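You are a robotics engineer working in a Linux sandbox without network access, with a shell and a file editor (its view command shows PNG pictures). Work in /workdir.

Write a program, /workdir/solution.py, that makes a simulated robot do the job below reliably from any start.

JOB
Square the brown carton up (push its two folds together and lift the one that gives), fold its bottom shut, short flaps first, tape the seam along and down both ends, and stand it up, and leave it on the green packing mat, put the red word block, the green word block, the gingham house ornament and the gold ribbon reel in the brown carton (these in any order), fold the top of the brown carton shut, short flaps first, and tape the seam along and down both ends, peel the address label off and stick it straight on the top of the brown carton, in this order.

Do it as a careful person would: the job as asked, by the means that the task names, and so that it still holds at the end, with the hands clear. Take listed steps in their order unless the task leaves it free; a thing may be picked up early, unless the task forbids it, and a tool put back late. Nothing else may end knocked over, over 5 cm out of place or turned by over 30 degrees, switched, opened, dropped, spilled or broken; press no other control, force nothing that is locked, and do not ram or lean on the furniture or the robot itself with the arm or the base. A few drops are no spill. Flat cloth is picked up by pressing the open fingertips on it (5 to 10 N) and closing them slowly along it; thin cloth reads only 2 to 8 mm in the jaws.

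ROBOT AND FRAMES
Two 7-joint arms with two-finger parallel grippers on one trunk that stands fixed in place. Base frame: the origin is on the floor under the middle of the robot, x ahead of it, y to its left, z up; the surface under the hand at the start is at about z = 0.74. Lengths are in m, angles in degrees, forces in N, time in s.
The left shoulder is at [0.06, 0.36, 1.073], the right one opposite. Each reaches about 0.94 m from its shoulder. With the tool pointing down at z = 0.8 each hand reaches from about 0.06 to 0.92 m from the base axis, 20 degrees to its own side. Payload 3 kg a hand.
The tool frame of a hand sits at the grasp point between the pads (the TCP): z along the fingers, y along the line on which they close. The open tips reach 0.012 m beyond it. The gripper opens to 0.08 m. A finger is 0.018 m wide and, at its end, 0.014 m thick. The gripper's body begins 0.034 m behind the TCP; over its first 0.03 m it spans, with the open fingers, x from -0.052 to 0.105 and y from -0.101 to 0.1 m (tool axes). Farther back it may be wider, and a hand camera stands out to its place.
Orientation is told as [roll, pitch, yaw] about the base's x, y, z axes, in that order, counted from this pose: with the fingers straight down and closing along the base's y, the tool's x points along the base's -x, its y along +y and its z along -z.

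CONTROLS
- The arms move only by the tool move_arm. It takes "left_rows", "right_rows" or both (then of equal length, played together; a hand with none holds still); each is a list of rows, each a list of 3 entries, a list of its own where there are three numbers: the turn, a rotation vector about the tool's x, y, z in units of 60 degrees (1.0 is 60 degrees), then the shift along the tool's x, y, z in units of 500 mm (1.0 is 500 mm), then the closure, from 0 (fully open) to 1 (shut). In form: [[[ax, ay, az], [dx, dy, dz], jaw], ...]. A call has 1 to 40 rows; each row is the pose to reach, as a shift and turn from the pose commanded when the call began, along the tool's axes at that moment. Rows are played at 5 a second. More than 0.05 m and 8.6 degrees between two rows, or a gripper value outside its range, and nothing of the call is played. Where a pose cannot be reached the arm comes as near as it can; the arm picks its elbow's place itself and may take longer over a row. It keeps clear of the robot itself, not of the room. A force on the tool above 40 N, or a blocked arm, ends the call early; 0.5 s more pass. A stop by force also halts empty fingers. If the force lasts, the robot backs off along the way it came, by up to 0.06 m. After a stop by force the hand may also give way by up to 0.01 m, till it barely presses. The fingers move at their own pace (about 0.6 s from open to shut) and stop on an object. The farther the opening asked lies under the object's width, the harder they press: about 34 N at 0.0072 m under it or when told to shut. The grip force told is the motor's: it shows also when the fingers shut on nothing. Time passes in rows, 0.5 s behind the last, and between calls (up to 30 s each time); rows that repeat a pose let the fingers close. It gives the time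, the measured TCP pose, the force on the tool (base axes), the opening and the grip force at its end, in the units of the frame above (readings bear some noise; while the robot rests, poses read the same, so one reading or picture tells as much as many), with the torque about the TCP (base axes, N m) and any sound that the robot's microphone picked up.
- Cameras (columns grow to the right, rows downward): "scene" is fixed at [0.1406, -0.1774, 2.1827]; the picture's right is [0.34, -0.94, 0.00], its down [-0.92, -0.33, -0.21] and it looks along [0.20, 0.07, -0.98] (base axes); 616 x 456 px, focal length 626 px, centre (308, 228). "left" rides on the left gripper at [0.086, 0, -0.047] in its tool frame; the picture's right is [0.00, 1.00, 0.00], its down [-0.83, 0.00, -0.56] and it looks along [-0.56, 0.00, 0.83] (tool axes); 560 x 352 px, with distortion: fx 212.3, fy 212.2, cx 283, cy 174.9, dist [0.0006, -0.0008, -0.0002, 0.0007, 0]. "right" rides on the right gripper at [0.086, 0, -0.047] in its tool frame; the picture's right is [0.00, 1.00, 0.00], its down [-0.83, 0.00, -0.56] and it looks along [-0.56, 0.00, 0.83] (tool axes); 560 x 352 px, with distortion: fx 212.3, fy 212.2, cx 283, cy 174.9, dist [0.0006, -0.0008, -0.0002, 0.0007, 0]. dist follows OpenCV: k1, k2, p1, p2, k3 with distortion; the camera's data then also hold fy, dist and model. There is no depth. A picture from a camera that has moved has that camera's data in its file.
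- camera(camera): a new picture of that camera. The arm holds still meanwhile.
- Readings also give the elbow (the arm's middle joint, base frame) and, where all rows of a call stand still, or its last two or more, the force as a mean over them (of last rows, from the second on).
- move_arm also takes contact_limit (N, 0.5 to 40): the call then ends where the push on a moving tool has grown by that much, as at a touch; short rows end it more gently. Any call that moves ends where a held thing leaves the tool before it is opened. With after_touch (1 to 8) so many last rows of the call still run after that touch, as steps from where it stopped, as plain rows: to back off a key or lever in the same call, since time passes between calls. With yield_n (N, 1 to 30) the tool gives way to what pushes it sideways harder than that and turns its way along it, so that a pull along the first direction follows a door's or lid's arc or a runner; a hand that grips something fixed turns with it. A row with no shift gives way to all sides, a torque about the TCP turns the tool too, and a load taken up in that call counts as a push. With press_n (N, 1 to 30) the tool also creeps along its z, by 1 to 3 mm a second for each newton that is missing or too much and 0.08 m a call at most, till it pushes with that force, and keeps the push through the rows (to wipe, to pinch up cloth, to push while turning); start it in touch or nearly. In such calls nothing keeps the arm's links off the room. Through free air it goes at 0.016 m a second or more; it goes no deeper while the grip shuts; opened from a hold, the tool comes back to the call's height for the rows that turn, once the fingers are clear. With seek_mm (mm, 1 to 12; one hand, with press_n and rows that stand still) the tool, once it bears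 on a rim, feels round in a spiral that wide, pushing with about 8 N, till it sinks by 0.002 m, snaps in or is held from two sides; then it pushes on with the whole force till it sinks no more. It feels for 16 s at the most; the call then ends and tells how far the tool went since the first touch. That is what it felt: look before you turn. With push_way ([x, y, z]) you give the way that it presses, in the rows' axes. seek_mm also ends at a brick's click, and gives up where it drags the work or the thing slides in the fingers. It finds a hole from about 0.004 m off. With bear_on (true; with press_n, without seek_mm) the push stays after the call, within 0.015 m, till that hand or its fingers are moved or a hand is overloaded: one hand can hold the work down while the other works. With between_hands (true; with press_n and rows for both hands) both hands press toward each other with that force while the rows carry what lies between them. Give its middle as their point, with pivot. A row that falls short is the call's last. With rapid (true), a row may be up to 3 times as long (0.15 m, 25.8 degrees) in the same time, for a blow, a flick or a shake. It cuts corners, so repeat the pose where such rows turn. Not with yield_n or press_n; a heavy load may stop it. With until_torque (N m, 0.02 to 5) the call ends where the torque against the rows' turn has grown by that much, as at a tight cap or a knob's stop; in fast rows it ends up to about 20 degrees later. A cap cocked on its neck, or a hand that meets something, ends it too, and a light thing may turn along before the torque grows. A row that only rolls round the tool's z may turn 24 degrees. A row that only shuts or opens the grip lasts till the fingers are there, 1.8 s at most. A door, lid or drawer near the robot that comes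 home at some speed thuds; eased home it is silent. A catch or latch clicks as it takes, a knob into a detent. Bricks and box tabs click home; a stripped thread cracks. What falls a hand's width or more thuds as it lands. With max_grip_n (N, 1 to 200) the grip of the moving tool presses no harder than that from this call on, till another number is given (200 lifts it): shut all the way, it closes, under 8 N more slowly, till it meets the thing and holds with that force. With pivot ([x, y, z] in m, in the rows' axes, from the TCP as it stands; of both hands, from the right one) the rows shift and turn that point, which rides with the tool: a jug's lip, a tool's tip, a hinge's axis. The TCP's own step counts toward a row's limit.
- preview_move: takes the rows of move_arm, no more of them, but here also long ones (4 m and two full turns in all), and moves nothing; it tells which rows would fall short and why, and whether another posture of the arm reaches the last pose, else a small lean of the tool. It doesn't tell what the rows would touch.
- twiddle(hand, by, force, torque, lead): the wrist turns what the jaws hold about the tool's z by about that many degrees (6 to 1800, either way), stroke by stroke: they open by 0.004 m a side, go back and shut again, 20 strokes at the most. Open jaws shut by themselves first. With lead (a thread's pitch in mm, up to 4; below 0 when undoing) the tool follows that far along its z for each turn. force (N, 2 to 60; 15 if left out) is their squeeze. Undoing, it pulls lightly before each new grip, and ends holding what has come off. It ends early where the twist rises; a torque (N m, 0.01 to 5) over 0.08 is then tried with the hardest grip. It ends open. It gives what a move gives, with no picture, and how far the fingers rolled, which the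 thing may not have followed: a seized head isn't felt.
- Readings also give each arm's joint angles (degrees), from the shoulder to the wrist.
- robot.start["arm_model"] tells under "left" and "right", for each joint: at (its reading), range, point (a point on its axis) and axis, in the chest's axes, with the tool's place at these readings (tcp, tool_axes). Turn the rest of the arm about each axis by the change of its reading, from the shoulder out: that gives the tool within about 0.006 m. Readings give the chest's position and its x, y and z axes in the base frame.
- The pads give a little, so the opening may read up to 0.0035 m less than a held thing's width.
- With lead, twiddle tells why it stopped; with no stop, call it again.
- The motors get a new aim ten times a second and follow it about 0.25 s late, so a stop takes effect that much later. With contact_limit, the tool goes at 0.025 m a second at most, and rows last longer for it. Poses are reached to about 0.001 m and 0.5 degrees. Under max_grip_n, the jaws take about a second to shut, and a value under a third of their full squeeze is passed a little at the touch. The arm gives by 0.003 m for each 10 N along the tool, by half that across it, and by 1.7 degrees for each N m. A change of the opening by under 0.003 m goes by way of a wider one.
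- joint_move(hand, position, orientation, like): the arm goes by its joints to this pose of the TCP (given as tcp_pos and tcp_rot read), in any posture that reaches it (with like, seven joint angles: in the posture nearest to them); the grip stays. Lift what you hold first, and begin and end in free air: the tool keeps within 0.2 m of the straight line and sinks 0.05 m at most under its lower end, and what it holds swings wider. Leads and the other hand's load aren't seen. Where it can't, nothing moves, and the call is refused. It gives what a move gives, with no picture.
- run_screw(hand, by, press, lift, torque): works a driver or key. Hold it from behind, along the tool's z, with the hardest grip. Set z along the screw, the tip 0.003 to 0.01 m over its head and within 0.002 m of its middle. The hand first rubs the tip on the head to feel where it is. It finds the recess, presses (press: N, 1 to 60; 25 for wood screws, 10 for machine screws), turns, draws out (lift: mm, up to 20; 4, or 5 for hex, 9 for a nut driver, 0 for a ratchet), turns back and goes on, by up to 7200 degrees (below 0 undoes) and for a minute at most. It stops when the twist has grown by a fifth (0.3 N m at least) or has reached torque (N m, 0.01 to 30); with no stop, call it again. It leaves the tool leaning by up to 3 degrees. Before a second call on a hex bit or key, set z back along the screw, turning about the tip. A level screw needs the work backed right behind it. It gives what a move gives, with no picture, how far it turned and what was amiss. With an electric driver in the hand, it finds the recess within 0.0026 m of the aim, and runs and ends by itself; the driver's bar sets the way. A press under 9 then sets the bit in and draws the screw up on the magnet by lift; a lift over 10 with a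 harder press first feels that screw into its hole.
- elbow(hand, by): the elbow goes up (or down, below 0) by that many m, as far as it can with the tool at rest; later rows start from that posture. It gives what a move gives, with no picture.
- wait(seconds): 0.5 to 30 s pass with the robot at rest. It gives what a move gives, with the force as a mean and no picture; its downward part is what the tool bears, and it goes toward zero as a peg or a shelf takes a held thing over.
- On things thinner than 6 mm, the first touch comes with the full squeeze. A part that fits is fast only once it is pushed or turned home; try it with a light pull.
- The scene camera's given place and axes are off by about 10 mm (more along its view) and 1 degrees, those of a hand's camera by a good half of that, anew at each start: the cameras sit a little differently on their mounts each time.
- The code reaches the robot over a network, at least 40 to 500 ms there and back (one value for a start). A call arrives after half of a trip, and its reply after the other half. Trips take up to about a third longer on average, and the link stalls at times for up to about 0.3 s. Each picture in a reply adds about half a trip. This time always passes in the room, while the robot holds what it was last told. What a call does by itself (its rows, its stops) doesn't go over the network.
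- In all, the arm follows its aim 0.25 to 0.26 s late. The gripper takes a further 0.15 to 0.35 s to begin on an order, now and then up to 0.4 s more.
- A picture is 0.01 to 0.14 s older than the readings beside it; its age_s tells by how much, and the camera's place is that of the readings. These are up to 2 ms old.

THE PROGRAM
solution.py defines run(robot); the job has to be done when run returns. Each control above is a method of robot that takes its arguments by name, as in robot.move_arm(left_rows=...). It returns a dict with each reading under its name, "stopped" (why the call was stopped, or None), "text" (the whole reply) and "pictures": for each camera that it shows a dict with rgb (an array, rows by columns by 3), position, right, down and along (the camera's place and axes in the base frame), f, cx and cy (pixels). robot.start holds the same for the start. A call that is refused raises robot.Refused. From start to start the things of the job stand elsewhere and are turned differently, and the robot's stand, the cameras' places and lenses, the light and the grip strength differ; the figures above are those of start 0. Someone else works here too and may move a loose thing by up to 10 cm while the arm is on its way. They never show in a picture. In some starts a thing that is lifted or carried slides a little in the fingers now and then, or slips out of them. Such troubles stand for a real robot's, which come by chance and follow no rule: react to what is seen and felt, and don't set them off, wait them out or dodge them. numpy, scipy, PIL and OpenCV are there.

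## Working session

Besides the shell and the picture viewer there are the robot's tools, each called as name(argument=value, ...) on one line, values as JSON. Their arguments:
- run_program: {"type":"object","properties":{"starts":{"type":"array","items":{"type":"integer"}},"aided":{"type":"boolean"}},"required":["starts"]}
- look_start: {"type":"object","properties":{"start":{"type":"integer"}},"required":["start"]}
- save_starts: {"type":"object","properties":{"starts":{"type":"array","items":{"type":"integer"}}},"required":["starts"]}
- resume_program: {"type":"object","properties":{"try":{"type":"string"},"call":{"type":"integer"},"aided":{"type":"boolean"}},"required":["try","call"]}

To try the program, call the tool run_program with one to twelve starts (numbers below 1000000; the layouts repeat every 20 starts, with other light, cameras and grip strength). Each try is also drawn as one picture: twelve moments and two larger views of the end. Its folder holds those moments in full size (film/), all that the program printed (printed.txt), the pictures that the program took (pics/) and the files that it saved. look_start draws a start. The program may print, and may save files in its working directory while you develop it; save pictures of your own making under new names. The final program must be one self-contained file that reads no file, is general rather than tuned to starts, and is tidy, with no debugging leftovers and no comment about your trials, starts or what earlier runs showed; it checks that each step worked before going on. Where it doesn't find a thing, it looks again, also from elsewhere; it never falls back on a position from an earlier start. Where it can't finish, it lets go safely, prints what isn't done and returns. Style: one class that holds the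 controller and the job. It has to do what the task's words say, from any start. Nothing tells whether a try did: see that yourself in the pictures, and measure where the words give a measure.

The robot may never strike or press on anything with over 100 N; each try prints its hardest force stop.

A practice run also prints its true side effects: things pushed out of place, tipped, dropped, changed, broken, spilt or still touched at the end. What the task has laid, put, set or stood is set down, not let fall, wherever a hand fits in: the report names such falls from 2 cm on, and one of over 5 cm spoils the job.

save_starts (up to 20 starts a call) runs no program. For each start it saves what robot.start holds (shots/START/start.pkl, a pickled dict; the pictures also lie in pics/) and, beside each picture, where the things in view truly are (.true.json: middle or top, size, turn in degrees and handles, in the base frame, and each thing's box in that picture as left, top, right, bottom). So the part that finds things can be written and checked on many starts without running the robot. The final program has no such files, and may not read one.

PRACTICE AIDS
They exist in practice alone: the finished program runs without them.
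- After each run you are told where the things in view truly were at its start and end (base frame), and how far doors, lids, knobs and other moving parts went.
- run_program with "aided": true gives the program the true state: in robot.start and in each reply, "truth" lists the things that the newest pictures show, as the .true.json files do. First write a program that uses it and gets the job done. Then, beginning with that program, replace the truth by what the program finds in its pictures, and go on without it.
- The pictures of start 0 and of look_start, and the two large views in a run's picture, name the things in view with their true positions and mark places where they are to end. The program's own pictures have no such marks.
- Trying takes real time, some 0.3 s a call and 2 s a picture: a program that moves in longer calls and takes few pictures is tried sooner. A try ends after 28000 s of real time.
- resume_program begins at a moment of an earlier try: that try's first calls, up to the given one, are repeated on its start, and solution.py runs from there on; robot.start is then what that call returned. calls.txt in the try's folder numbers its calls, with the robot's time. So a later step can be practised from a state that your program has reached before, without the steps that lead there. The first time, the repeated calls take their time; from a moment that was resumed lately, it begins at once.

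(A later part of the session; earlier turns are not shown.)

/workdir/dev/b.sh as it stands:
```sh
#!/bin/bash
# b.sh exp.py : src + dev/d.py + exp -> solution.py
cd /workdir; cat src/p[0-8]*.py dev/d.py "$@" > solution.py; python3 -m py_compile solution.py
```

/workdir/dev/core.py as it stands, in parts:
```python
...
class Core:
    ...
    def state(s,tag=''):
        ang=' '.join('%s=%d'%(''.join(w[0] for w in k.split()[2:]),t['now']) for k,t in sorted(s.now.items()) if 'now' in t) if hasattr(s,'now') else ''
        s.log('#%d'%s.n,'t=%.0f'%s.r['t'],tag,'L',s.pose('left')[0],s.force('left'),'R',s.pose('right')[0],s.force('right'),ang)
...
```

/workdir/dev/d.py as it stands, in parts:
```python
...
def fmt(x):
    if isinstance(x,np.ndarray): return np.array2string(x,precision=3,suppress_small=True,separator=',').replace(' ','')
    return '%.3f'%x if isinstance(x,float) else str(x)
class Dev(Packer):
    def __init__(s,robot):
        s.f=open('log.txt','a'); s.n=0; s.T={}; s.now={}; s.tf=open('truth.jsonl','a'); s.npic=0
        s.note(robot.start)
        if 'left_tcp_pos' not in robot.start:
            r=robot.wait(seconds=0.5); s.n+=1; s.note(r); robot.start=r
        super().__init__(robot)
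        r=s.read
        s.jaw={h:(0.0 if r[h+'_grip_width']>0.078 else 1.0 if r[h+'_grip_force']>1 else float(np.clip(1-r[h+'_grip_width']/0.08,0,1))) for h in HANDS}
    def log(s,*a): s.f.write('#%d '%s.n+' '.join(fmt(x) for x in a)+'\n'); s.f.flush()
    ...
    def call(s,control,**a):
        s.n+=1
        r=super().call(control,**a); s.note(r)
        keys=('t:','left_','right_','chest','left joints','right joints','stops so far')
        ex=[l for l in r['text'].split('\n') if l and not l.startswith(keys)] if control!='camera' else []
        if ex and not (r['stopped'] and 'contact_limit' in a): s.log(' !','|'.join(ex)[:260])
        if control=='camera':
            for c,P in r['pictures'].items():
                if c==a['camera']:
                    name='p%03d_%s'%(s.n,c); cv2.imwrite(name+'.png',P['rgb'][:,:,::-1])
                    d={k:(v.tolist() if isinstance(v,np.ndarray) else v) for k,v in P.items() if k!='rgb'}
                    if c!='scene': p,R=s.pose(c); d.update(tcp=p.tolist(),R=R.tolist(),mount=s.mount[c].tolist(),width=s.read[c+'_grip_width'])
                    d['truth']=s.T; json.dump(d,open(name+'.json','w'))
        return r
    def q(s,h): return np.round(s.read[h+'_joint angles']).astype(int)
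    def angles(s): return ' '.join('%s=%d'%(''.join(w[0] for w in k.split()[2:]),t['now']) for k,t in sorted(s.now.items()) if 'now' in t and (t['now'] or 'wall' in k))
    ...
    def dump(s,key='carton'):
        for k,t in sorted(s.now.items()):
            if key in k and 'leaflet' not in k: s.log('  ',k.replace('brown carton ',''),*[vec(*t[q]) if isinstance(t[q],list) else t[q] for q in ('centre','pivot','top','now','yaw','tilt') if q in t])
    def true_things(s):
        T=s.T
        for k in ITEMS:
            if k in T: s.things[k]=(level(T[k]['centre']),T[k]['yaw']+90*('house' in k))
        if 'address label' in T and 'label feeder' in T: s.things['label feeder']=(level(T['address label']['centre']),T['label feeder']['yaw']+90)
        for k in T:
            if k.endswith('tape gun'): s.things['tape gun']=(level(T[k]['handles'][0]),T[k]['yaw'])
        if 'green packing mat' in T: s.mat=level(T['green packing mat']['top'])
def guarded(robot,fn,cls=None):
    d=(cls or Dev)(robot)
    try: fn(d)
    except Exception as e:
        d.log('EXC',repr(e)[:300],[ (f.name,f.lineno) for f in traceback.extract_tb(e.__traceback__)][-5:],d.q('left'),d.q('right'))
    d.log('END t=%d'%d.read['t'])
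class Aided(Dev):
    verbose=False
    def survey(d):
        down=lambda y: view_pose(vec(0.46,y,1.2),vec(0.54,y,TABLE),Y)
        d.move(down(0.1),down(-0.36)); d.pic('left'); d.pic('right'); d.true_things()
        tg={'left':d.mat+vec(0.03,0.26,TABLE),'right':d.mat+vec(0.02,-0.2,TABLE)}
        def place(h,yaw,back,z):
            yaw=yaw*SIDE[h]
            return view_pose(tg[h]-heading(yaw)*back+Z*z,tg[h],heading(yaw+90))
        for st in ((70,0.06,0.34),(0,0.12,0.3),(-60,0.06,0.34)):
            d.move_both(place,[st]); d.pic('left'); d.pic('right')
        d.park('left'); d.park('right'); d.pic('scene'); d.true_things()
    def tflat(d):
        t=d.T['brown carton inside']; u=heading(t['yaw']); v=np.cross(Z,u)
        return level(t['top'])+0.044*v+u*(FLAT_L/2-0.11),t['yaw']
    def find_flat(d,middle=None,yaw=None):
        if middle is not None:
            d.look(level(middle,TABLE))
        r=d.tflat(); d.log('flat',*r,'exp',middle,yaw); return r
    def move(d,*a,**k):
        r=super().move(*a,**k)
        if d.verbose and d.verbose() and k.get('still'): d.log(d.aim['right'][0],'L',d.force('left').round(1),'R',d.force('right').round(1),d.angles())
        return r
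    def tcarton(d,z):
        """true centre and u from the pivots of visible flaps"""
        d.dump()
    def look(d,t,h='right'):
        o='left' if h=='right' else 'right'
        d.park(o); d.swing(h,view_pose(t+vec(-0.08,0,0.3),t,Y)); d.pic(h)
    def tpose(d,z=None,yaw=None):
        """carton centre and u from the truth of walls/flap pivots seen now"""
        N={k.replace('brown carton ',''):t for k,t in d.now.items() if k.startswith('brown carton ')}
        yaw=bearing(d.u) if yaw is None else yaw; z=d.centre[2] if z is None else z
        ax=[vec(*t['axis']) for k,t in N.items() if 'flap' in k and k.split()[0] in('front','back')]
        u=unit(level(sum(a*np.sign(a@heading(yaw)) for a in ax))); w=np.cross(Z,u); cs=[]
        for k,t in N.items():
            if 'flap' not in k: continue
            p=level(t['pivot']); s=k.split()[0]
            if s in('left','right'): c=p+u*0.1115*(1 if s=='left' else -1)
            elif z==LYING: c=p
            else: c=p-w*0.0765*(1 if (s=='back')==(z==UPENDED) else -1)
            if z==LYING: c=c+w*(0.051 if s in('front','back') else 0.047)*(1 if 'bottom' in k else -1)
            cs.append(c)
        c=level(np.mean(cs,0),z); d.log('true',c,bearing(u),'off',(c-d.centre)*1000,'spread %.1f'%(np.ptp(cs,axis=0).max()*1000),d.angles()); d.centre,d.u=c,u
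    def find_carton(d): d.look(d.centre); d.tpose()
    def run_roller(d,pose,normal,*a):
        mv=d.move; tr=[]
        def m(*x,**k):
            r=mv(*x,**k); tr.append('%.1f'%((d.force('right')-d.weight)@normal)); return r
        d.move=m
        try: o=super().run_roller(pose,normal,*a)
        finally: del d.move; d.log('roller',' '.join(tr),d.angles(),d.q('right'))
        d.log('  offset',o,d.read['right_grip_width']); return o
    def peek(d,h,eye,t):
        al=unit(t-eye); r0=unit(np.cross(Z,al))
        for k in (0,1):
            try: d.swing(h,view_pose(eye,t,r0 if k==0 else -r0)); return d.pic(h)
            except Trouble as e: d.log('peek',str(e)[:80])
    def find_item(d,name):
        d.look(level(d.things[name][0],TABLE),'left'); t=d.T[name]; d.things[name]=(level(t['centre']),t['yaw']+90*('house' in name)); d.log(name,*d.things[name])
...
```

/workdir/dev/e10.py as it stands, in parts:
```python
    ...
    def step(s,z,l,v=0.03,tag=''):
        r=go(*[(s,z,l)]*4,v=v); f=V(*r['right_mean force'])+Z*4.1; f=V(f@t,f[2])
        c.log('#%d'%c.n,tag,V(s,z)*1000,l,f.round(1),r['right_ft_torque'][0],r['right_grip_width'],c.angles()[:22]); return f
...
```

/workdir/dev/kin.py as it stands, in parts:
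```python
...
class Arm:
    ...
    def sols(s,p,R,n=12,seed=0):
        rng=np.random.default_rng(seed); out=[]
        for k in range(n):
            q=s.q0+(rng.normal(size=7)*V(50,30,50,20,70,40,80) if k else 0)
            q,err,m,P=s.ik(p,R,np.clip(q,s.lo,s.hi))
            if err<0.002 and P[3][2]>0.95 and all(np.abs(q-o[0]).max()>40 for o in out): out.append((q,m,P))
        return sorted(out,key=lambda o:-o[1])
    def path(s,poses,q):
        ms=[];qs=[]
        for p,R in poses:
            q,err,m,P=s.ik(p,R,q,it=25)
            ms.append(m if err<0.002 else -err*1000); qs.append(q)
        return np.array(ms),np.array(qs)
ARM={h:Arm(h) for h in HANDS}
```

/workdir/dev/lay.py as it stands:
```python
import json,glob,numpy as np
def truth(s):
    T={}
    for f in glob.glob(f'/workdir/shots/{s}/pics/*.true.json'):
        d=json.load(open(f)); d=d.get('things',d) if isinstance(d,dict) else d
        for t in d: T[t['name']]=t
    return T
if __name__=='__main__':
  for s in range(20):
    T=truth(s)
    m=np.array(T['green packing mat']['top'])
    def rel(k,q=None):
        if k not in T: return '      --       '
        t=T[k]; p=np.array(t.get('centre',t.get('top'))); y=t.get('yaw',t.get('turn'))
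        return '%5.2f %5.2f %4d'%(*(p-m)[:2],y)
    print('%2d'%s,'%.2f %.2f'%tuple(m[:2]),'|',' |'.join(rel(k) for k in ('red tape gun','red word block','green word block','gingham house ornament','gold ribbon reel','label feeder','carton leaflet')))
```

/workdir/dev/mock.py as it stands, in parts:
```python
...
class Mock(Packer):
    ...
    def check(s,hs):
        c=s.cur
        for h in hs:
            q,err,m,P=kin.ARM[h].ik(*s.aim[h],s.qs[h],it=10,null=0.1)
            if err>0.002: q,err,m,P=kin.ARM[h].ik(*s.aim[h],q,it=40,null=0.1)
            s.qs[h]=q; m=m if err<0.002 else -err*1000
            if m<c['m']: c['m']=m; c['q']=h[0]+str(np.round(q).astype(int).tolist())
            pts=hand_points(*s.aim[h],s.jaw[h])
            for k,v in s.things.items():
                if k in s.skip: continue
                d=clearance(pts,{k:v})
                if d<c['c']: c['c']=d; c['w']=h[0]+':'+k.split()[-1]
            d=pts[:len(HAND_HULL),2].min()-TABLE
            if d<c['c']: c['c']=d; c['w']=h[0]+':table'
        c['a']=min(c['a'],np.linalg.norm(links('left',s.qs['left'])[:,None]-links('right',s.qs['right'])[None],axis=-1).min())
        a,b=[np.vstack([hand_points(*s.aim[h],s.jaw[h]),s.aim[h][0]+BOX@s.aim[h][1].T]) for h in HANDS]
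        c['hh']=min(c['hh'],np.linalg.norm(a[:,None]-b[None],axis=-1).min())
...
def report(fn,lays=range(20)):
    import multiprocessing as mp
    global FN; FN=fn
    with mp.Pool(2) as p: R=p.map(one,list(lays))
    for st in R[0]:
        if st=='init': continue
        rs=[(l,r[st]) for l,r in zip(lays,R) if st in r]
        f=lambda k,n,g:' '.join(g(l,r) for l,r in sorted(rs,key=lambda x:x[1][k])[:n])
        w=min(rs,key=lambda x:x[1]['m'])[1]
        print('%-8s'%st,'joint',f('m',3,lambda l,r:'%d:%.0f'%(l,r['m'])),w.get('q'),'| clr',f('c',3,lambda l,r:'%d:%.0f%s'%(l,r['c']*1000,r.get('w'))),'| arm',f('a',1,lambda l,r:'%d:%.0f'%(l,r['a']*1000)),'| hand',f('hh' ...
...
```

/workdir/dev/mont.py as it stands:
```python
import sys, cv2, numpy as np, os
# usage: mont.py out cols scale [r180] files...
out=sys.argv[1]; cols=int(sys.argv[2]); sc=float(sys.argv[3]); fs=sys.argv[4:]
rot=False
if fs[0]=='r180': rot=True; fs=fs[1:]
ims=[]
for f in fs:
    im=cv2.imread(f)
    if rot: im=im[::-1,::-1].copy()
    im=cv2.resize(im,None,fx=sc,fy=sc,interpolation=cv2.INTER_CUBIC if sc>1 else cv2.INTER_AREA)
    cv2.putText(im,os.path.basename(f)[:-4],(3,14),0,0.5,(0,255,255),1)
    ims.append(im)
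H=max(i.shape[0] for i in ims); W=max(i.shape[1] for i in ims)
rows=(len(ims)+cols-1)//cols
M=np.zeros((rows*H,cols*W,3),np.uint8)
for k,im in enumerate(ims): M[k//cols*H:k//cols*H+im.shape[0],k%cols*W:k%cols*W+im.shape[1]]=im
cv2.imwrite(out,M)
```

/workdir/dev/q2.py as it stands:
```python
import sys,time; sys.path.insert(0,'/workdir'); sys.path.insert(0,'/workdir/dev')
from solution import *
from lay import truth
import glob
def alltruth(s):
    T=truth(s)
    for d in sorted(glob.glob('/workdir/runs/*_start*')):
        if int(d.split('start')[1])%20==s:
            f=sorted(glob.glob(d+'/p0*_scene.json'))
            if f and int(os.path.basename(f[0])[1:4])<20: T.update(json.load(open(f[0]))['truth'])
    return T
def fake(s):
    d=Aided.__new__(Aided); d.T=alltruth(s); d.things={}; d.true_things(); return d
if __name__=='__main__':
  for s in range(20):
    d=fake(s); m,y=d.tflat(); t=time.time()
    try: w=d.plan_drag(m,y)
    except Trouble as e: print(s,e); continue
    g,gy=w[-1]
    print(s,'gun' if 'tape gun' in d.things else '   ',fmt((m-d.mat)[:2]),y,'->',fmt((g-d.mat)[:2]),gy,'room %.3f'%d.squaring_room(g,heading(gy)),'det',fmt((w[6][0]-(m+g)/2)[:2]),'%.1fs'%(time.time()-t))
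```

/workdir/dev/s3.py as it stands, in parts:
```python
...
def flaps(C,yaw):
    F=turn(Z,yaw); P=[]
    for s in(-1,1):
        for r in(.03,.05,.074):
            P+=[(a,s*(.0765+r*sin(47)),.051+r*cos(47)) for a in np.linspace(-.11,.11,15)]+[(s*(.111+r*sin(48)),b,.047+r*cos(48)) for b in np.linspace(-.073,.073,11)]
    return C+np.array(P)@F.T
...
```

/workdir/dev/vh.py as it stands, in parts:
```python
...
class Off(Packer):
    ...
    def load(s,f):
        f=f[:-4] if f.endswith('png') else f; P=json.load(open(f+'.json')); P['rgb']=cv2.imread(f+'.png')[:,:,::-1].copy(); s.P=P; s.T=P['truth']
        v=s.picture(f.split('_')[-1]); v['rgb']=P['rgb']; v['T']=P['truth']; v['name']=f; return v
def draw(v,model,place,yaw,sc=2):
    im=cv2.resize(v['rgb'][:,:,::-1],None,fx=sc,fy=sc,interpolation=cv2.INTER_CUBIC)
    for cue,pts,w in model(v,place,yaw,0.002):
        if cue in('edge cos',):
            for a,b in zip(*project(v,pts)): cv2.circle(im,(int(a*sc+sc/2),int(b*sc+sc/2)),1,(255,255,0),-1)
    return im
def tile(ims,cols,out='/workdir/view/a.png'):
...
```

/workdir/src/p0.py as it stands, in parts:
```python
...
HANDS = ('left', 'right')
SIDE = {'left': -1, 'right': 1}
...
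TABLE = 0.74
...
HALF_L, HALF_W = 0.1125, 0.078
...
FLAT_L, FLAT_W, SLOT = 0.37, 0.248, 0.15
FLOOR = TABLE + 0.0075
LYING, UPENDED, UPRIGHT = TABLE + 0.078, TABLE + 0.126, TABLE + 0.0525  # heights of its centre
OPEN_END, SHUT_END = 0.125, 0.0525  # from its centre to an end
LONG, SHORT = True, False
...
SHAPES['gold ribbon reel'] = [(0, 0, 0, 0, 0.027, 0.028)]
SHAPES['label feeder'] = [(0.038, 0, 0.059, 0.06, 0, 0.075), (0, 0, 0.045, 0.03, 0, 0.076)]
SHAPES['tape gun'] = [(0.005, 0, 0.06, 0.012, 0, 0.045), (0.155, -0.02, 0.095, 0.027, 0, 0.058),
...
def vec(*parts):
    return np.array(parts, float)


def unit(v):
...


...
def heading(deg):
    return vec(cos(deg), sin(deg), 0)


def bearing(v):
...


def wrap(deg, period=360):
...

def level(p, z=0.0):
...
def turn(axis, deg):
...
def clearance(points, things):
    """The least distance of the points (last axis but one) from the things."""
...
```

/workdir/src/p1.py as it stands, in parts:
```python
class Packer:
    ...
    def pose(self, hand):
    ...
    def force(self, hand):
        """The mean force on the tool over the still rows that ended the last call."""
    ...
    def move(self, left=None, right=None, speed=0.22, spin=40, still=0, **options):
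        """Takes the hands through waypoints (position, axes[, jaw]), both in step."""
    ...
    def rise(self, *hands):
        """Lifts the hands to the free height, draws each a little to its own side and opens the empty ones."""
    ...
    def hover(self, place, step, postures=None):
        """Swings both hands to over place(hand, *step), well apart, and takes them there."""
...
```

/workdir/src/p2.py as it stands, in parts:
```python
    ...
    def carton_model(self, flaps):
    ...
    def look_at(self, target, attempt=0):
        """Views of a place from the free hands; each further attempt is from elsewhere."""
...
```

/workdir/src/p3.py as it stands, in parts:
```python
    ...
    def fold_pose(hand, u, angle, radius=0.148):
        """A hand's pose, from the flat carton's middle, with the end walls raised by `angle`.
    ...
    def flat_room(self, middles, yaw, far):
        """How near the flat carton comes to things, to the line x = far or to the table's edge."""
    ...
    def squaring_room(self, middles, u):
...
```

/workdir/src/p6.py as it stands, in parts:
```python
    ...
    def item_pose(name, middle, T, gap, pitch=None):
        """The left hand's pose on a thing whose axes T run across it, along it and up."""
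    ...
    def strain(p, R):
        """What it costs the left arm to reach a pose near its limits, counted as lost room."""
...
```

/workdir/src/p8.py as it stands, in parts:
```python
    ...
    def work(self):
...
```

```bash
cd /workdir; python3 - <<'E'
p=open('dev/d.py').read()
p=p[:p.index('class Aided(Dev)')]+'''class Aided(Dev):
    """vision in control; errors against the truth are logged; assist replaces bad results"""
    assist=False
    def tflat(d):
        t=d.T['brown carton inside']; u=heading(t['yaw']); v=np.cross(Z,u)
        return level(t['top'])+0.044*v+u*(FLAT_L/2-0.11),t['yaw']
    def tthing(d,k):
        old,m=d.things,d.mat; d.things={}; d.true_things(); r=d.things.get(k); d.things,d.mat=old,m; return r
    def tcarton(d):
        N={k.replace('brown carton ',''):t for k,t in d.now.items() if k.startswith('brown carton ') and 'flap' in k}
        yaw=bearing(d.u); z=d.centre[2]
        ax=[vec(*t['axis']) for k,t in N.items() if k.split()[0] in('front','back')]
        if not ax: return None
        u=unit(level(sum(a*np.sign(a@heading(yaw)) for a in ax))); w=np.cross(Z,u); cs=[]
        for k,t in N.items():
            p=level(t['pivot']); s=k.split()[0]
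            if s in('left','right'): c=p+u*0.1115*(1 if s=='left' else -1)
            elif z==LYING: c=p
            else: c=p-w*0.0765*(1 if (s=='back')==(z==UPENDED) else -1)
            if z==LYING: c=c+w*(0.051 if s in('front','back') else 0.047)*(1 if 'bottom' in k else -1)
            cs.append(c)
        end='bottom' if z==UPENDED else 'top'; f={}
        for key,s in zip(d.flaps,(('front','back') if z==UPENDED else ('back','front'))+('left','right')):
            t=d.T.get('brown carton %s %s flap'%(s,end)); f[key]=t['now'] if t else d.flaps[key]
        return level(np.mean(cs,0),z),u,f
    def persist(d,step,*a):
        d.log('==',step.__name__,*a,'t=%d'%d.read['t']); 
        def wrapped(*a):
            try: return step(*a)
            except Trouble as e:
                d.log('TROUBLE',str(e)[:150],[(f.name,f.lineno) for f in traceback.extract_tb(e.__traceback__)][1:-1][-3:],d.q('left'),d.q('right'),d.angles()); raise
        class W:
            def __call__(s,*a): return wrapped(*a)
            def __eq__(s,o): return step==o
            def __ne__(s,o): return step!=o
        super().persist(W(),*a); d.save(step.__name__)
    def save(d,tag):
        pickle.dump({k:getattr(d,k) for k in STATE},open('state_%03d_%s.pkl'%(d.n,tag),'wb'))
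    def fit(d,*a,**k):
        d.last=super().fit(*a,**k); return d.last
    def calibrate(d,*a):
        r=super().calibrate(*a); t=d.T.get('green packing mat'); d.cal=('cal %.2f'%(r*1000),t and ((d.mat-level(t['top']))*1000)[:2].round(1),d.mat); return r
    def survey(d):
        try: super().survey()
        finally: d.log(*getattr(d,'cal',()))
    def match(d,name,views,near,reach):
        ok=super().match(name,views,near,reach); p,y,s=d.last; t=d.tthing(name)
        e=t and vec(*((p-t[0])*1000)[:2],0 if 'reel' in name else wrap(y-t[1],180))
        if not ok or not t or len(views)==1 or abs(e).max()>5: d.log(' ',name.split()[-1 if 'word' not in name else 0],ok,'%.2f'%s,p[:2],'%d'%y,'err',e.round(0) if t else None)
        return ok
    def find_flat(d):
        m,y=super().find_flat(); t=d.tflat() if d.T else (m,y); d.log('  flat %.2f'%d.last[2],m[:2],'%d'%y,'err',((m-t[0])*1000)[:2].round(1),'%.1f'%wrap(y-t[1])); return m,y
    def fit_carton(d,*a):
        r=super().fit_carton(*a); d.sc.append('%.2f'%r[0]); return r
    def find_carton(d,*a):
        d.sc=[]; c0,u0,f0=d.centre,d.u,dict(d.flaps); n0=d.n; err=None
        try: super().find_carton(*a)
        except Trouble as e: err=e
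        t=d.tcarton() if d.now else None
        pickle.dump(dict(centre=c0,u=u0,flaps=f0,depth=d.depth,spans=a,true=t,n=(n0,d.n),jaw=dict(d.jaw)),open('look_%03d.pkl'%n0,'wb'))
        o=['  carton',*d.sc,d.centre[:2],'%d'%bearing(d.u),'moved',((d.centre-c0)*1000)[:2].round(0),[int(v) for v in d.flaps.values()]]
        if t:
            e=(d.centre-t[0])*1000; o+=['err',e[:2].round(1),'%.1f'%wrap(bearing(d.u)-bearing(t[1])),[int(v) for v in t[2].values()],'w%d'%d.T.get('brown carton back wall',{'now':0})['now']]
            if d.assist: d.centre,d.u,d.flaps=t; err=None
        d.log(*o)
        if err: raise err
    def run_roller(d,pose,normal,*a):
        n=d.n; d.quiet=[]
        try: o=super().run_roller(pose,normal,*a)
        finally: q=d.quiet; d.quiet=None; d.log('  roller',n,' '.join(q),d.read['right_grip_width'],d.rel('red tape gun','right'))
        return o
    def rel(d,name,hand):
        t=d.now.get(name)
        if not t: return None
        p,R=d.pose(hand); return (R.T@(vec(*t['centre'])-p)*1000).round(0),t.get('tilt')
    def check_hold(d,name):
        d.log('  hold',d.read['left_grip_width'],*(d.rel(name,'left') or ())); d.held=name; super().check_hold(name)
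    def set_down(d,*a):
        try: super().set_down(*a)
        finally:
            t=d.T.get(d.held)
            if t: c=vec(*t['centre'])-level(d.centre,FLOOR); d.log('  set',(vec(c@d.u,c@np.cross(Z,d.u),c[2])*1000).round(0),t['yaw'],t['tilt'])
    def label_offset(d):
        try: r=super().label_offset(); d.log('  offset',(r[0]*1000).round(1),Rotation.from_matrix(r[1]).as_rotvec(degrees=True).round(1)); return r
        finally: d.log('  in hand %.2f'%d.last[2],d.rel('address label','left'))
    def label_on_top(d):
        r=super().label_on_top(); t=d.T.get('address label'); d.log('  label %.2f'%d.last[2],r and (r[0]-d.centre,'%.1f'%wrap(r[1]-bearing(d.u))),t and (vec(*t['centre'])-d.centre,t['yaw'],t['tilt'],t['foot_top_z'])); return r
STATE=('mount','things','mat','centre','u','flaps','depth','gun_home')
def resume(d,state,first):
    for k,v in state.items(): setattr(d,k,v)
    steps=d.steps(); k=[i for i,s in enumerate(steps) if first in s[0]][0]; d.steps=lambda: steps[k:]
'''
p=p.replace("s.npic=0","s.npic=0; s.quiet=None")
p=p.replace("""        if ex and not (r['stopped'] and 'contact_limit' in a): s.log(' !','|'.join(ex)[:260])
""","""        if s.quiet is not None and control=='move_arm':
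            s.quiet.append('%d'%round(np.linalg.norm(s.force('right')-s.gun_weight))+'r'*('rip' in r['text'])+'S'*('snap' in r['text'])); ex=[l for l in ex if 'heard' not in l]
        if ex and not (r['stopped'] and 'contact_limit' in a and 'heard' not in r['text']): s.log(' !','|'.join(ex)[:200])
""")
p=p.replace("d.update(tcp=p.tolist()","d.update(jaw=s.jaw[c],tcp=p.tolist()")
open('dev/d.py','w').write(p)
E
cat > dev/y1.py <<'E'
def job(d):
    d.assist=True; d.work()
def run(robot): guarded(robot,job,Aided)
E
dev/b.sh dev/y1.py; cat > dev/v6.py <<'E'
from vh import *
ims=[]
for f,z,dep,c,yaw,fl in (('043_start0/p004_right',UPENDED,OPEN_END,(.49,-.14),-90,(-45,-45,0,0)),('043_start0/p042_right',UPENDED,OPEN_END,(.54,-.13),-145,(45,45,90,90)),('044_start0/p031_right',LYING,SHUT_END,(.49,-.14),-90,(0,0,0,0)),('051_start0/p075_right',UPRIGHT,SHUT_END,(.52,-.15),-88,(-45,-45,90,90))):
    o=Off(); v=o.load('/workdir/runs/'+f); o.centre=vec(*c,z); o.u=heading(yaw); o.depth=dep; o.flaps=dict(zip([(l,h) for l in (True,False) for h in HANDS],fl))
    t=time.time(); r=o.fit_carton([v],0.03,10,{True:20,False:9}); print(r[0],r[1]*1000,r[2],list(r[3].values()),time.time()-t)
    ims.append(draw(v,o.carton_model(r[3]),r[1],r[2],sc=1.5))
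tile(ims,2)
E
sed -i 's/fx=sc,fy=sc/fx=sc,fy=sc/' dev/vh.py; cd dev; python3 v6.py
```

```text
0.7570458762054925 [ 498.2 -155.8    0. ] -93.2320696135585 [np.float64(-44.0), np.float64(-57.5), np.float64(-1.5), np.float64(-1.5)] 0.2263185977935791
0.48971794061688945 [ 536.  -132.2    0. ] -144.60823398623532 [np.float64(49.0), np.float64(49.0), np.float64(93.0), np.float64(81.0)] 0.1788625717163086
0.6253216280487971 [ 489.6 -153.3    0. ] -89.70617548967651 [np.float64(2.5), np.float64(-20.0), np.float64(1.5), np.float64(1.5)] 0.2009270191192627
0.6235917457503318 [ 521.3 -148.9    0. ] -86.92264346214718 [np.float64(-44.0), np.float64(-57.5), np.float64(94.5), np.float64(99.0)] 0.19814038276672363
```

View /workdir/view/a.png

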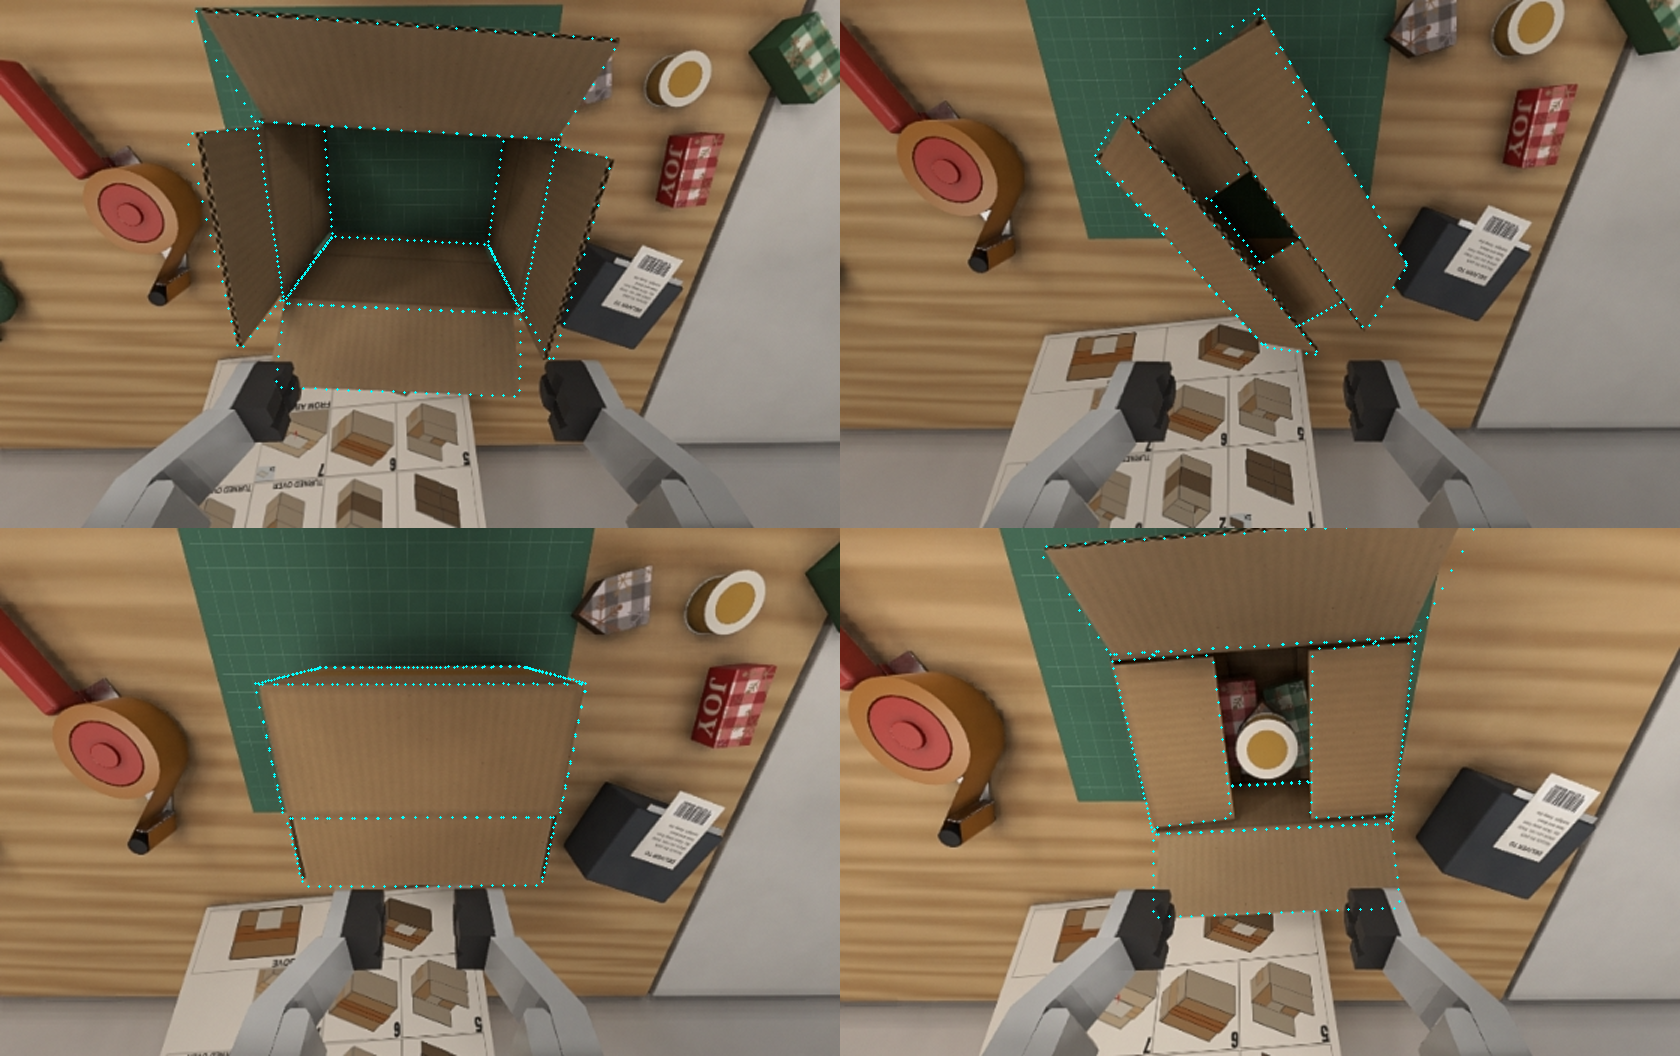

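```bash
cd /workdir/dev; cat > m4.py <<'E'
from mock import *
import mock
class M(Mock):
    def __init__(s,l):
        s.flaps={(a,h):0 for a in (LONG,SHORT) for h in HANDS}; s.depth=OPEN_END; s.gun_home=s.carried=None
        super().__init__(l); s.read={'left_grip_width':0.04,'right_grip_width':0.022}; s.flat=Aided.tflat(s)
    def stage(s,n): s.cur=s.rep.setdefault(n,dict(m=99,c=1,a=1,hh=1))
    def picture(s,h): return {'eye':Z,'axes':np.eye(3)}
    def match(s,*a): return True
    def find_flat(s): s.look_at(level(s.mat,TABLE+0.08)); return s.flat
    def drag_flat(s,way): s.touch=True; super().drag_flat(way); s.touch=False; s.flat=way[-1]
    touch=False
    def play(s,rows,opt): super().play(rows,opt); return {'stopped':'x' if s.touch and 'contact_limit' in opt else None}
    def force(s,h): return (s.u if s.centre is not None else heading(s.flat[1]))*SIDE[h]*14
    def raise_walls(s,m,u):
        s.hover(lambda h,a:(lambda p,R,j:(m+p,R,j))(*s.fold_pose(h,u,a)),(2,)); s.u=u; s.centre=level(m+u*(0.09-FLAT_L/2+HALF_L),LYING); s.rise(*HANDS)
    def find_carton(s,*a):
        c=s.cur; s.stage('look'); s.look_at(s.centre+0.05*Z); s.cur=c
    def fit(s,*a): return np.zeros(3),0,1
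    def label_on_top(s): s.look_at(s.centre+0.05*Z); return s.centre+SHUT_END*Z-0.034*X,-90
    def run_roller(s,pose,normal,gain,offset,stations,push):
        s.move(right=[pose(x,offset-0.008) for x in stations]); return offset-0.008
    def persist(s,step,*a):
        if step==s.survey: return
        s.skip=a or {'tape':('tape gun',),'label':('label feeder',)}.get(step.__name__,())
        s.stage(step.__name__[:7]+(a[0][:3] if a else str(int(s.depth==SHUT_END)))); step(*a)
def one(l):
    m=M(l); m.work(); return m.rep
mock.one=one
report(None,[int(a) for a in sys.argv[1:]] or range(20))
E
time OMP_NUM_THREADS=1 python3 m4.py 2>&1 | grep -v "job is done" | tail -30
```

```text
  File "/workdir/solution.py", line 1378, in work
    self.persist(*steps[0][1:])
    ~~~~~~~~~~~~^^^^^^^^^^^^^^^
  File "/workdir/dev/m4.py", line 26, in persist
    s.stage(step.__name__[:7]+(a[0][:3] if a else str(int(s.depth==SHUT_END)))); step(*a)
                                                                                 ~~~~^^^^
  File "/workdir/solution.py", line 1306, in label
    self.peel_label()
    ~~~~~~~~~~~~~~~^^
  File "/workdir/solution.py", line 1229, in peel_label
    self.find('label feeder', self.things['label feeder'][0])
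                              ~~~~~~~~~~~^^^^^^^^^^^^^^^^
KeyError: 'label feeder'
"""

The above exception was the direct cause of the following exception:

Traceback (most recent call last):
  File "/workdir/dev/m4.py", line 30, in <module>
    report(None,[int(a) for a in sys.argv[1:]] or range(20))
    ~~~~~~^^^^^^^^^^^^^^^^^^^^^^^^^^^^^^^^^^^^^^^^^^^^^^^^^^
  File "/workdir/dev/mock.py", line 58, in report
    with mp.Pool(2) as p: R=p.map(one,list(lays))
                            ~~~~~^^^^^^^^^^^^^^^^
KeyError: 'label feeder'
real	0m50.173s
user	1m32.178s
sys	0m3.053s
```

```bash
cd /workdir/dev; sed -i "s/if 'address label' in T and 'label feeder' in T: s.things\['label feeder'\]=.*/if 'address label' in T and (T['address label']['tilt']<9 and T['address label']['centre'][2]<0.82): s.things['label feeder']=(level(T['address label']['centre']),T['address label']['yaw']+90)/" d.py; ./b.sh dev/y1.py; time OMP_NUM_THREADS=1 python3 m4.py 2>&1 | grep -v "job is done" | tail -30
```

```text
  File "/workdir/solution.py", line 1378, in work
    self.persist(*steps[0][1:])
    ~~~~~~~~~~~~^^^^^^^^^^^^^^^
  File "/workdir/dev/m4.py", line 26, in persist
    s.stage(step.__name__[:7]+(a[0][:3] if a else str(int(s.depth==SHUT_END)))); step(*a)
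                                                                                 ~~~~^^^^
  File "/workdir/solution.py", line 1306, in label
    self.peel_label()
    ~~~~~~~~~~~~~~~^^
  File "/workdir/solution.py", line 1229, in peel_label
    self.find('label feeder', self.things['label feeder'][0])
                              ~~~~~~~~~~~^^^^^^^^^^^^^^^^
KeyError: 'label feeder'
"""

The above exception was the direct cause of the following exception:

Traceback (most recent call last):
  File "/workdir/dev/m4.py", line 30, in <module>
    report(None,[int(a) for a in sys.argv[1:]] or range(20))
    ~~~~~~^^^^^^^^^^^^^^^^^^^^^^^^^^^^^^^^^^^^^^^^^^^^^^^^^^
  File "/workdir/dev/mock.py", line 58, in report
    with mp.Pool(2) as p: R=p.map(one,list(lays))
                            ~~~~~^^^^^^^^^^^^^^^^
KeyError: 'label feeder'
real	0m58.624s
user	1m50.418s
sys	0m4.070s
```

```bash
cd /workdir/dev; grep -n "label feeder" d.py; cat q2.py | head -12; OMP_NUM_THREADS=1 python3 -c "
from q2 import alltruth
for l in range(20):
    T=alltruth(l); a=T.get('address label'); print(l,a and (a['centre'],a['tilt']),'label feeder' in T,end='; ')"
```

```text
51:        if 'address label' in T and (T['address label']['tilt']<9 and T['address label']['centre'][2]<0.82): s.things['label feeder']=(level(T['address label']['centre']),T['address label']['yaw']+90)
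import sys,time; sys.path.insert(0,'/workdir'); sys.path.insert(0,'/workdir/dev')
from solution import *
from lay import truth
import glob
def alltruth(s):
    T=truth(s)
    for d in sorted(glob.glob('/workdir/runs/*_start*')):
        if int(d.split('start')[1])%20==s:
            f=sorted(glob.glob(d+'/p0*_scene.json'))
            if f and int(os.path.basename(f[0])[1:4])<20: T.update(json.load(open(f[0]))['truth'])
    return T
def fake(s):
0 ([0.557, 0.16, 0.857], 59) True; 1 ([0.633, 0.122, 0.815], 0) True; 2 ([0.654, 0.127, 0.815], 0) True; 3 ([0.723, 0.031, 0.815], 0) True; 4 ([0.663, 0.166, 0.815], 0) False; 5 ([0.68, 0.126, 0.815], 0) True; 6 ([0.633, 0.108, 0.815], 0) True; 7 ([0.578, 0.225, 0.815], 0) True; 8 ([0.702, 0.217, 0.815], 0) False; 9 ([0.693, 0.223, 0.815], 0) False; 10 ([0.726, 0.142, 0.815], 0) True; 11 ([0.684, 0.115, 0.815], 0) True; 12 ([0.705, 0.226, 0.815], 0) False; 13 ([0.584, 0.115, 0.815], 0) True; 14 ([0.584, 0.165, 0.815], 0) True; 15 ([0.584, 0.165, 0.815], 0) True; 16 ([0.666, 0.026, 0.815], 0) True; 17 ([0.672, 0.14, 0.815], 0) True; 18 ([0.545, 0.09, 0.815], 0) True; 19 ([0.696, 0.066, 0.815], 0) False; 
```

```bash
cd /workdir/dev; python3 - <<'E'
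p=open('q2.py').read()
a=p.index("    for d in sorted(glob.glob('/workdir/runs/*_start*'))"); b=p.index("    return T")
p=p[:a]+"""    for d in sorted(glob.glob('/workdir/runs/*_start*')):
        if int(d.split('start')[1])%20==s and int(os.path.basename(d)[:3])>=57 and s:
            f=sorted(glob.glob(d+'/p01[12]_right.json'))
            if f: T.update(json.load(open(f[0]))['truth'])
"""+p[b:]
open('q2.py','w').write(p)
E
time OMP_NUM_THREADS=1 python3 m4.py 2>&1 | grep -v "job is done" | tail -30
```

```text
Stopped, because there is no room to square the carton. Not done: square the carton up, turn it bottom up, fold its bottom shut, tape its bottom, stand it up, open its top, put the red word block in, put the green word block in, put the gingham house ornament in, put the gold ribbon reel in, fold its top shut, tape its top, leave it on the mat, stick the label on, press the label down.
square_0 joint 0:0 14:1 1:1 r[-40, -25, 40, 174, 52, 32, 71] | clr 7:3l:ornament 1:9l:ornament 8:10r:gun | arm 10:89 | hand 3:35
look     joint 15:17 1:18 14:18 r[-7, -43, 2, 157, 31, 74, -30] | clr 0:206l:feeder 1:206l:feeder 2:206l:feeder | arm 11:265 | hand 0:108
turn_bo0 joint 0:0 14:3 1:3 r[-9, -25, 8, 174, 18, 29, -78] | clr 8:11r:gun 18:14l:feeder 13:15l:feeder | arm 18:239 | hand 11:148
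fold_sh0 joint 16:8 10:9 11:9 r[-4, -15, 33, 166, 40, 15, -44] | clr 3:77l:feeder 16:77l:feeder 19:77l:feeder | arm 16:134 | hand 16:23
tape0    joint 1:-52 7:-43 6:-39 r[118, -37, -137, 163, 24, -33, -45] | clr 0:17r:table 1:17r:table 2:17r:table | arm 17:54 | hand 0:88
stand_u0 joint 17:0 5:1 14:1 r[17, 7, -6, 156, 126, 28, -209] | clr 13:6l:feeder 8:9r:gun 18:11l:feeder | arm 0:234 | hand 0:148
open_to1 joint 17:25 10:26 5:29 r[-4, 0, 7, 149, 26, 33, -19] | clr 18:4l:feeder 14:19l:feeder 15:19l:feeder | arm 11:178 | hand 11:31
packred  joint 17:8 2:12 11:15 l[37, -23, 5, 166, -38, 14, -120] | clr 11:12l:block 5:15l:ornament 19:15l:feeder | arm 11:335 | hand 11:101
packgre  joint 7:-29 5:-9 0:1 l[52, -48, -57, 174, -80, 61, -56] | clr 19:18l:ornament 13:20l:feeder 12:22l:reel | arm 11:191 | hand 11:107
packgin  joint 15:-185 18:18 3:26 l[164, -39, -148, 151, 13, -33, -209] | clr 13:7l:feeder 7:8l:feeder 10:8l:reel | arm 11:224 | hand 11:88
packgol  joint 14:4 13:7 5:10 l[11, -9, 9, 170, -11, 25, -39] | clr 11:9l:feeder 4:17l:feeder 15:17l:feeder | arm 11:236 | hand 11:87
fold_sh1 joint 16:6 5:7 14:7 r[-3, -33, 19, 168, 30, 32, -44] | clr 16:12l:feeder 3:25l:feeder 19:25l:feeder | arm 12:134 | hand 1:23
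tape1    joint 1:-52 7:-43 6:-39 r[118, -37, -137, 163, 24, -33, -45] | clr 0:17r:table 1:17r:table 2:17r:table | arm 17:69 | hand 0:88
put_on_1 joint 16:5 18:6 0:6 r[10, -32, 2, 169, 14, 30, -35] | clr 16:12l:feeder 13:25l:feeder 18:25l:feeder | arm 16:255 | hand 0:163
label1   joint 10:0 4:6 0:6 l[-16, 8, 34, 129, -52, 15, -209] | clr 0:59l:table 1:59l:table 2:59l:table | arm 16:299 | hand 7:31
press_l1 joint 7:28 8:28 12:28 l[4, -28, 0, 146, 0, 63, 4] | clr 18:72l:feeder 13:101l:feeder 7:113l:gun | arm 7:282 | hand 0:108
real	1m1.733s
user	1m49.317s
sys	0m3.875s
```

```bash
cd /workdir/dev; python3 - <<'E'
p=open('mock.py').read()
p=p.replace("c['q']=h[0]+str(np.round(q).astype(int).tolist())","c['q']=h[0]+str(np.round(q).astype(int).tolist())+fmt(s.aim[h][0])+str([(f.name,f.lineno) for f in traceback.extract_stack() if 'solution' in f.filename and f.name not in('move','swing','move_one','move_both','work','look','hover')][-2:])")
p=p.replace("    for st in R[0]:\n","    for l,r in zip(lays,R):\n        if len(r)<10: print('SHORT',l)\n    for st in max(R,key=len):\n")
open('mock.py','w').write(p)
E
OMP_NUM_THREADS=1 python3 m4.py 2>&1 | grep -v "job is done" | cut -d'|' -f1 | tail -17
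```

```text
SHORT 9
square_0 joint 0:0 14:1 1:1 r[-40, -25, 40, 174, 52, 32, 71][0.349,-0.403,0.881][('square_up', 776), ('rise', 376)] 
look     joint 15:17 1:18 14:18 r[-7, -43, 2, 157, 31, 74, -30][0.365,-0.302,1.084][('square_up', 777), ('look_at', 650)] 
turn_bo0 joint 0:0 14:3 1:3 r[-9, -25, 8, 174, 18, 29, -78][0.366,-0.374,0.904][('carry', 845), ('lower', 389)] 
fold_sh0 joint 16:8 10:9 11:9 r[-4, -15, 33, 166, 40, 15, -44][0.415,-0.22,0.908][('turn_to', 954), ('carry', 854)] 
tape0    joint 1:-52 7:-43 6:-39 r[118, -37, -137, 163, 24, -33, -45][0.427,-0.483,0.769][('tape', 1091), ('take_gun', 1003)] 
stand_u0 joint 17:0 5:1 14:1 r[17, 7, -6, 156, 126, 28, -209][0.44,-0.278,0.822][('roll_over', 882), ('carry', 853)] 
open_to1 joint 17:25 10:26 5:29 r[-4, 0, 7, 149, 26, 33, -19][0.496,-0.321,0.895][('open_top', 1323), ('spread', 915)] 
packred  joint 17:8 2:12 11:15 l[37, -23, 5, 166, -38, 14, -120][0.351,0.079,0.978][('pack', 1210), ('lift', 1163)] 
packgre  joint 7:-29 5:-9 0:1 l[52, -48, -57, 174, -80, 61, -56][0.341,0.366,0.901][('pack', 1210), ('lift', 1154)] 
packgin  joint 15:-185 18:18 3:26 l[164, -39, -148, 151, 13, -33, -209][0.477,0.131,0.761][('lift', 1159), ('grip', 345)] 
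packgol  joint 14:4 13:7 5:10 l[11, -9, 9, 170, -11, 25, -39][0.346,0.261,0.847][('pack', 1210), ('lift', 1163)] 
fold_sh1 joint 16:6 5:7 14:7 r[-3, -33, 19, 168, 30, 32, -44][0.408,-0.276,0.978][('carry', 859), ('rise', 376)] 
tape1    joint 1:-52 7:-43 6:-39 r[118, -37, -137, 163, 24, -33, -45][0.427,-0.483,0.769][('tape', 1091), ('take_gun', 1003)] 
put_on_1 joint 16:5 18:6 0:6 r[10, -32, 2, 169, 14, 30, -35][0.408,-0.286,0.978][('put_on_mat', 1327), ('carry', 844)] 
label1   joint 10:0 4:6 0:6 l[-16, 8, 34, 129, -52, 15, -209][0.635,0.147,1.014][('label', 1306), ('peel_label', 1243)] 
press_l1 joint 7:28 8:28 12:28 l[4, -28, 0, 146, 0, 63, 4][0.45,0.335,1.08][('park', 397)] 
```

```bash
cd /workdir/dev; cat > q3.py <<'E'
from mock import *
import matplotlib
E
cat > q3.py <<'E'
from mock import *
m=Mock(9); mid,yaw=Aided.tflat(m); print(m.mat,mid,yaw,m.things)
print('room now',m.flat_room(mid,yaw,9),[ (k,clearance(mid+np.array([(a*FLAT_L,b*FLAT_W,TABLE) for k in np.linspace(-.5,.5,25) for a,b in ((k,-.5),(k,.5),(-.5,k),(.5,k))])@turn(Z,yaw).T,{k:v})) for k,v in m.things.items()], m.squaring_room(mid,heading(yaw)))
for l in (7,5,0):
    m=Mock(l); name='green word block'; place,yaw=m.things[name]
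    for side in (-90,90):
        p,R,j=m.item_pose(name,level(place,0.758),turn(Z,yaw+side),0.01); w=level(p-0.21*R[:,2]-vec(0.06,0.36,0))
        print(l,side,np.linalg.norm(w).round(3),m.strain(p,R).round(4),abs(wrap(bearing(R[:,0])-bearing(w)+225)).round(),[max([o[1] for o in kin.ARM['left'].sols(level(p,z),R)]+[-99]) for z in (0.77,0.87,0.98)])
E
OMP_NUM_THREADS=1 python3 q3.py; cat kin.py | tail -15; cd ..; python3 dev/mont.py view/a.png 2 1 r180 runs/057_start29/p002_left.png runs/057_start29/p003_right.png
```

```text
[ 0.516 -0.085  0.   ] [ 0.62268437 -0.07775648  0.        ] -91.0 {'red word block': (array([0.438, 0.134, 0.   ]), -152.0), 'green word block': (array([0.446, 0.38 , 0.   ]), 58.0), 'gingham house ornament': (array([0.552, 0.314, 0.   ]), 81.0), 'gold ribbon reel': (array([0.391, 0.261, 0.   ]), -7.0), 'label feeder': (array([0.693, 0.223, 0.   ]), 8.0), 'tape gun': (array([ 0.428, -0.347,  0.   ]), 3.0)}
room now 0.0012934704408968656 [('red word block', np.float64(0.031842709270106045)), ('green word block', np.float64(0.23226802148335188)), ('gingham house ornament', np.float64(0.16837528480763503)), ('gold ribbon reel', np.float64(0.1608688155429295)), ('label feeder', np.float64(0.054429445086457785)), ('tape gun', np.float64(0.0012934704408968656))] -0.0115986160595219
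7 -90 0.25 0.0013 58.0 [np.float64(10.73182862902786), np.float64(5.751504959268203), np.float64(0.45314252042371095)]
7 90 0.323 0.0019 94.0 [np.float64(13.752253301844348), np.float64(11.126146395537631), np.float64(15.855995217901437)]
5 -90 0.28 0.0007 35.0 [np.float64(9.954615173820656), np.float64(0.1287036752479196), np.float64(2.922220391522643)]
5 90 0.296 0.0023 114.0 [np.float64(9.979142835785893), np.float64(6.604085515644471), np.float64(11.047447345150033)]
0 -90 0.354 0.002 98.0 [np.float64(18.212923589814352), np.float64(16.275345070978716), np.float64(20.79064812711843)]
0 90 0.289 0.0011 56.0 [np.float64(16.0764419666111), np.float64(6.475603905326523), np.float64(8.426060703449537)]
        return q,err,np.minimum(q-s.lo,s.hi-q).min(),P
    def sols(s,p,R,n=12,seed=0):
        rng=np.random.default_rng(seed); out=[]
        for k in range(n):
            q=s.q0+(rng.normal(size=7)*V(50,30,50,20,70,40,80) if k else 0)
            q,err,m,P=s.ik(p,R,np.clip(q,s.lo,s.hi))
            if err<0.002 and P[3][2]>0.95 and all(np.abs(q-o[0]).max()>40 for o in out): out.append((q,m,P))
        return sorted(out,key=lambda o:-o[1])
    def path(s,poses,q):
        ms=[];qs=[]
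        for p,R in poses:
            q,err,m,P=s.ik(p,R,q,it=25)
            ms.append(m if err<0.002 else -err*1000); qs.append(q)
        return np.array(ms),np.array(qs)
ARM={h:Arm(h) for h in HANDS}
```

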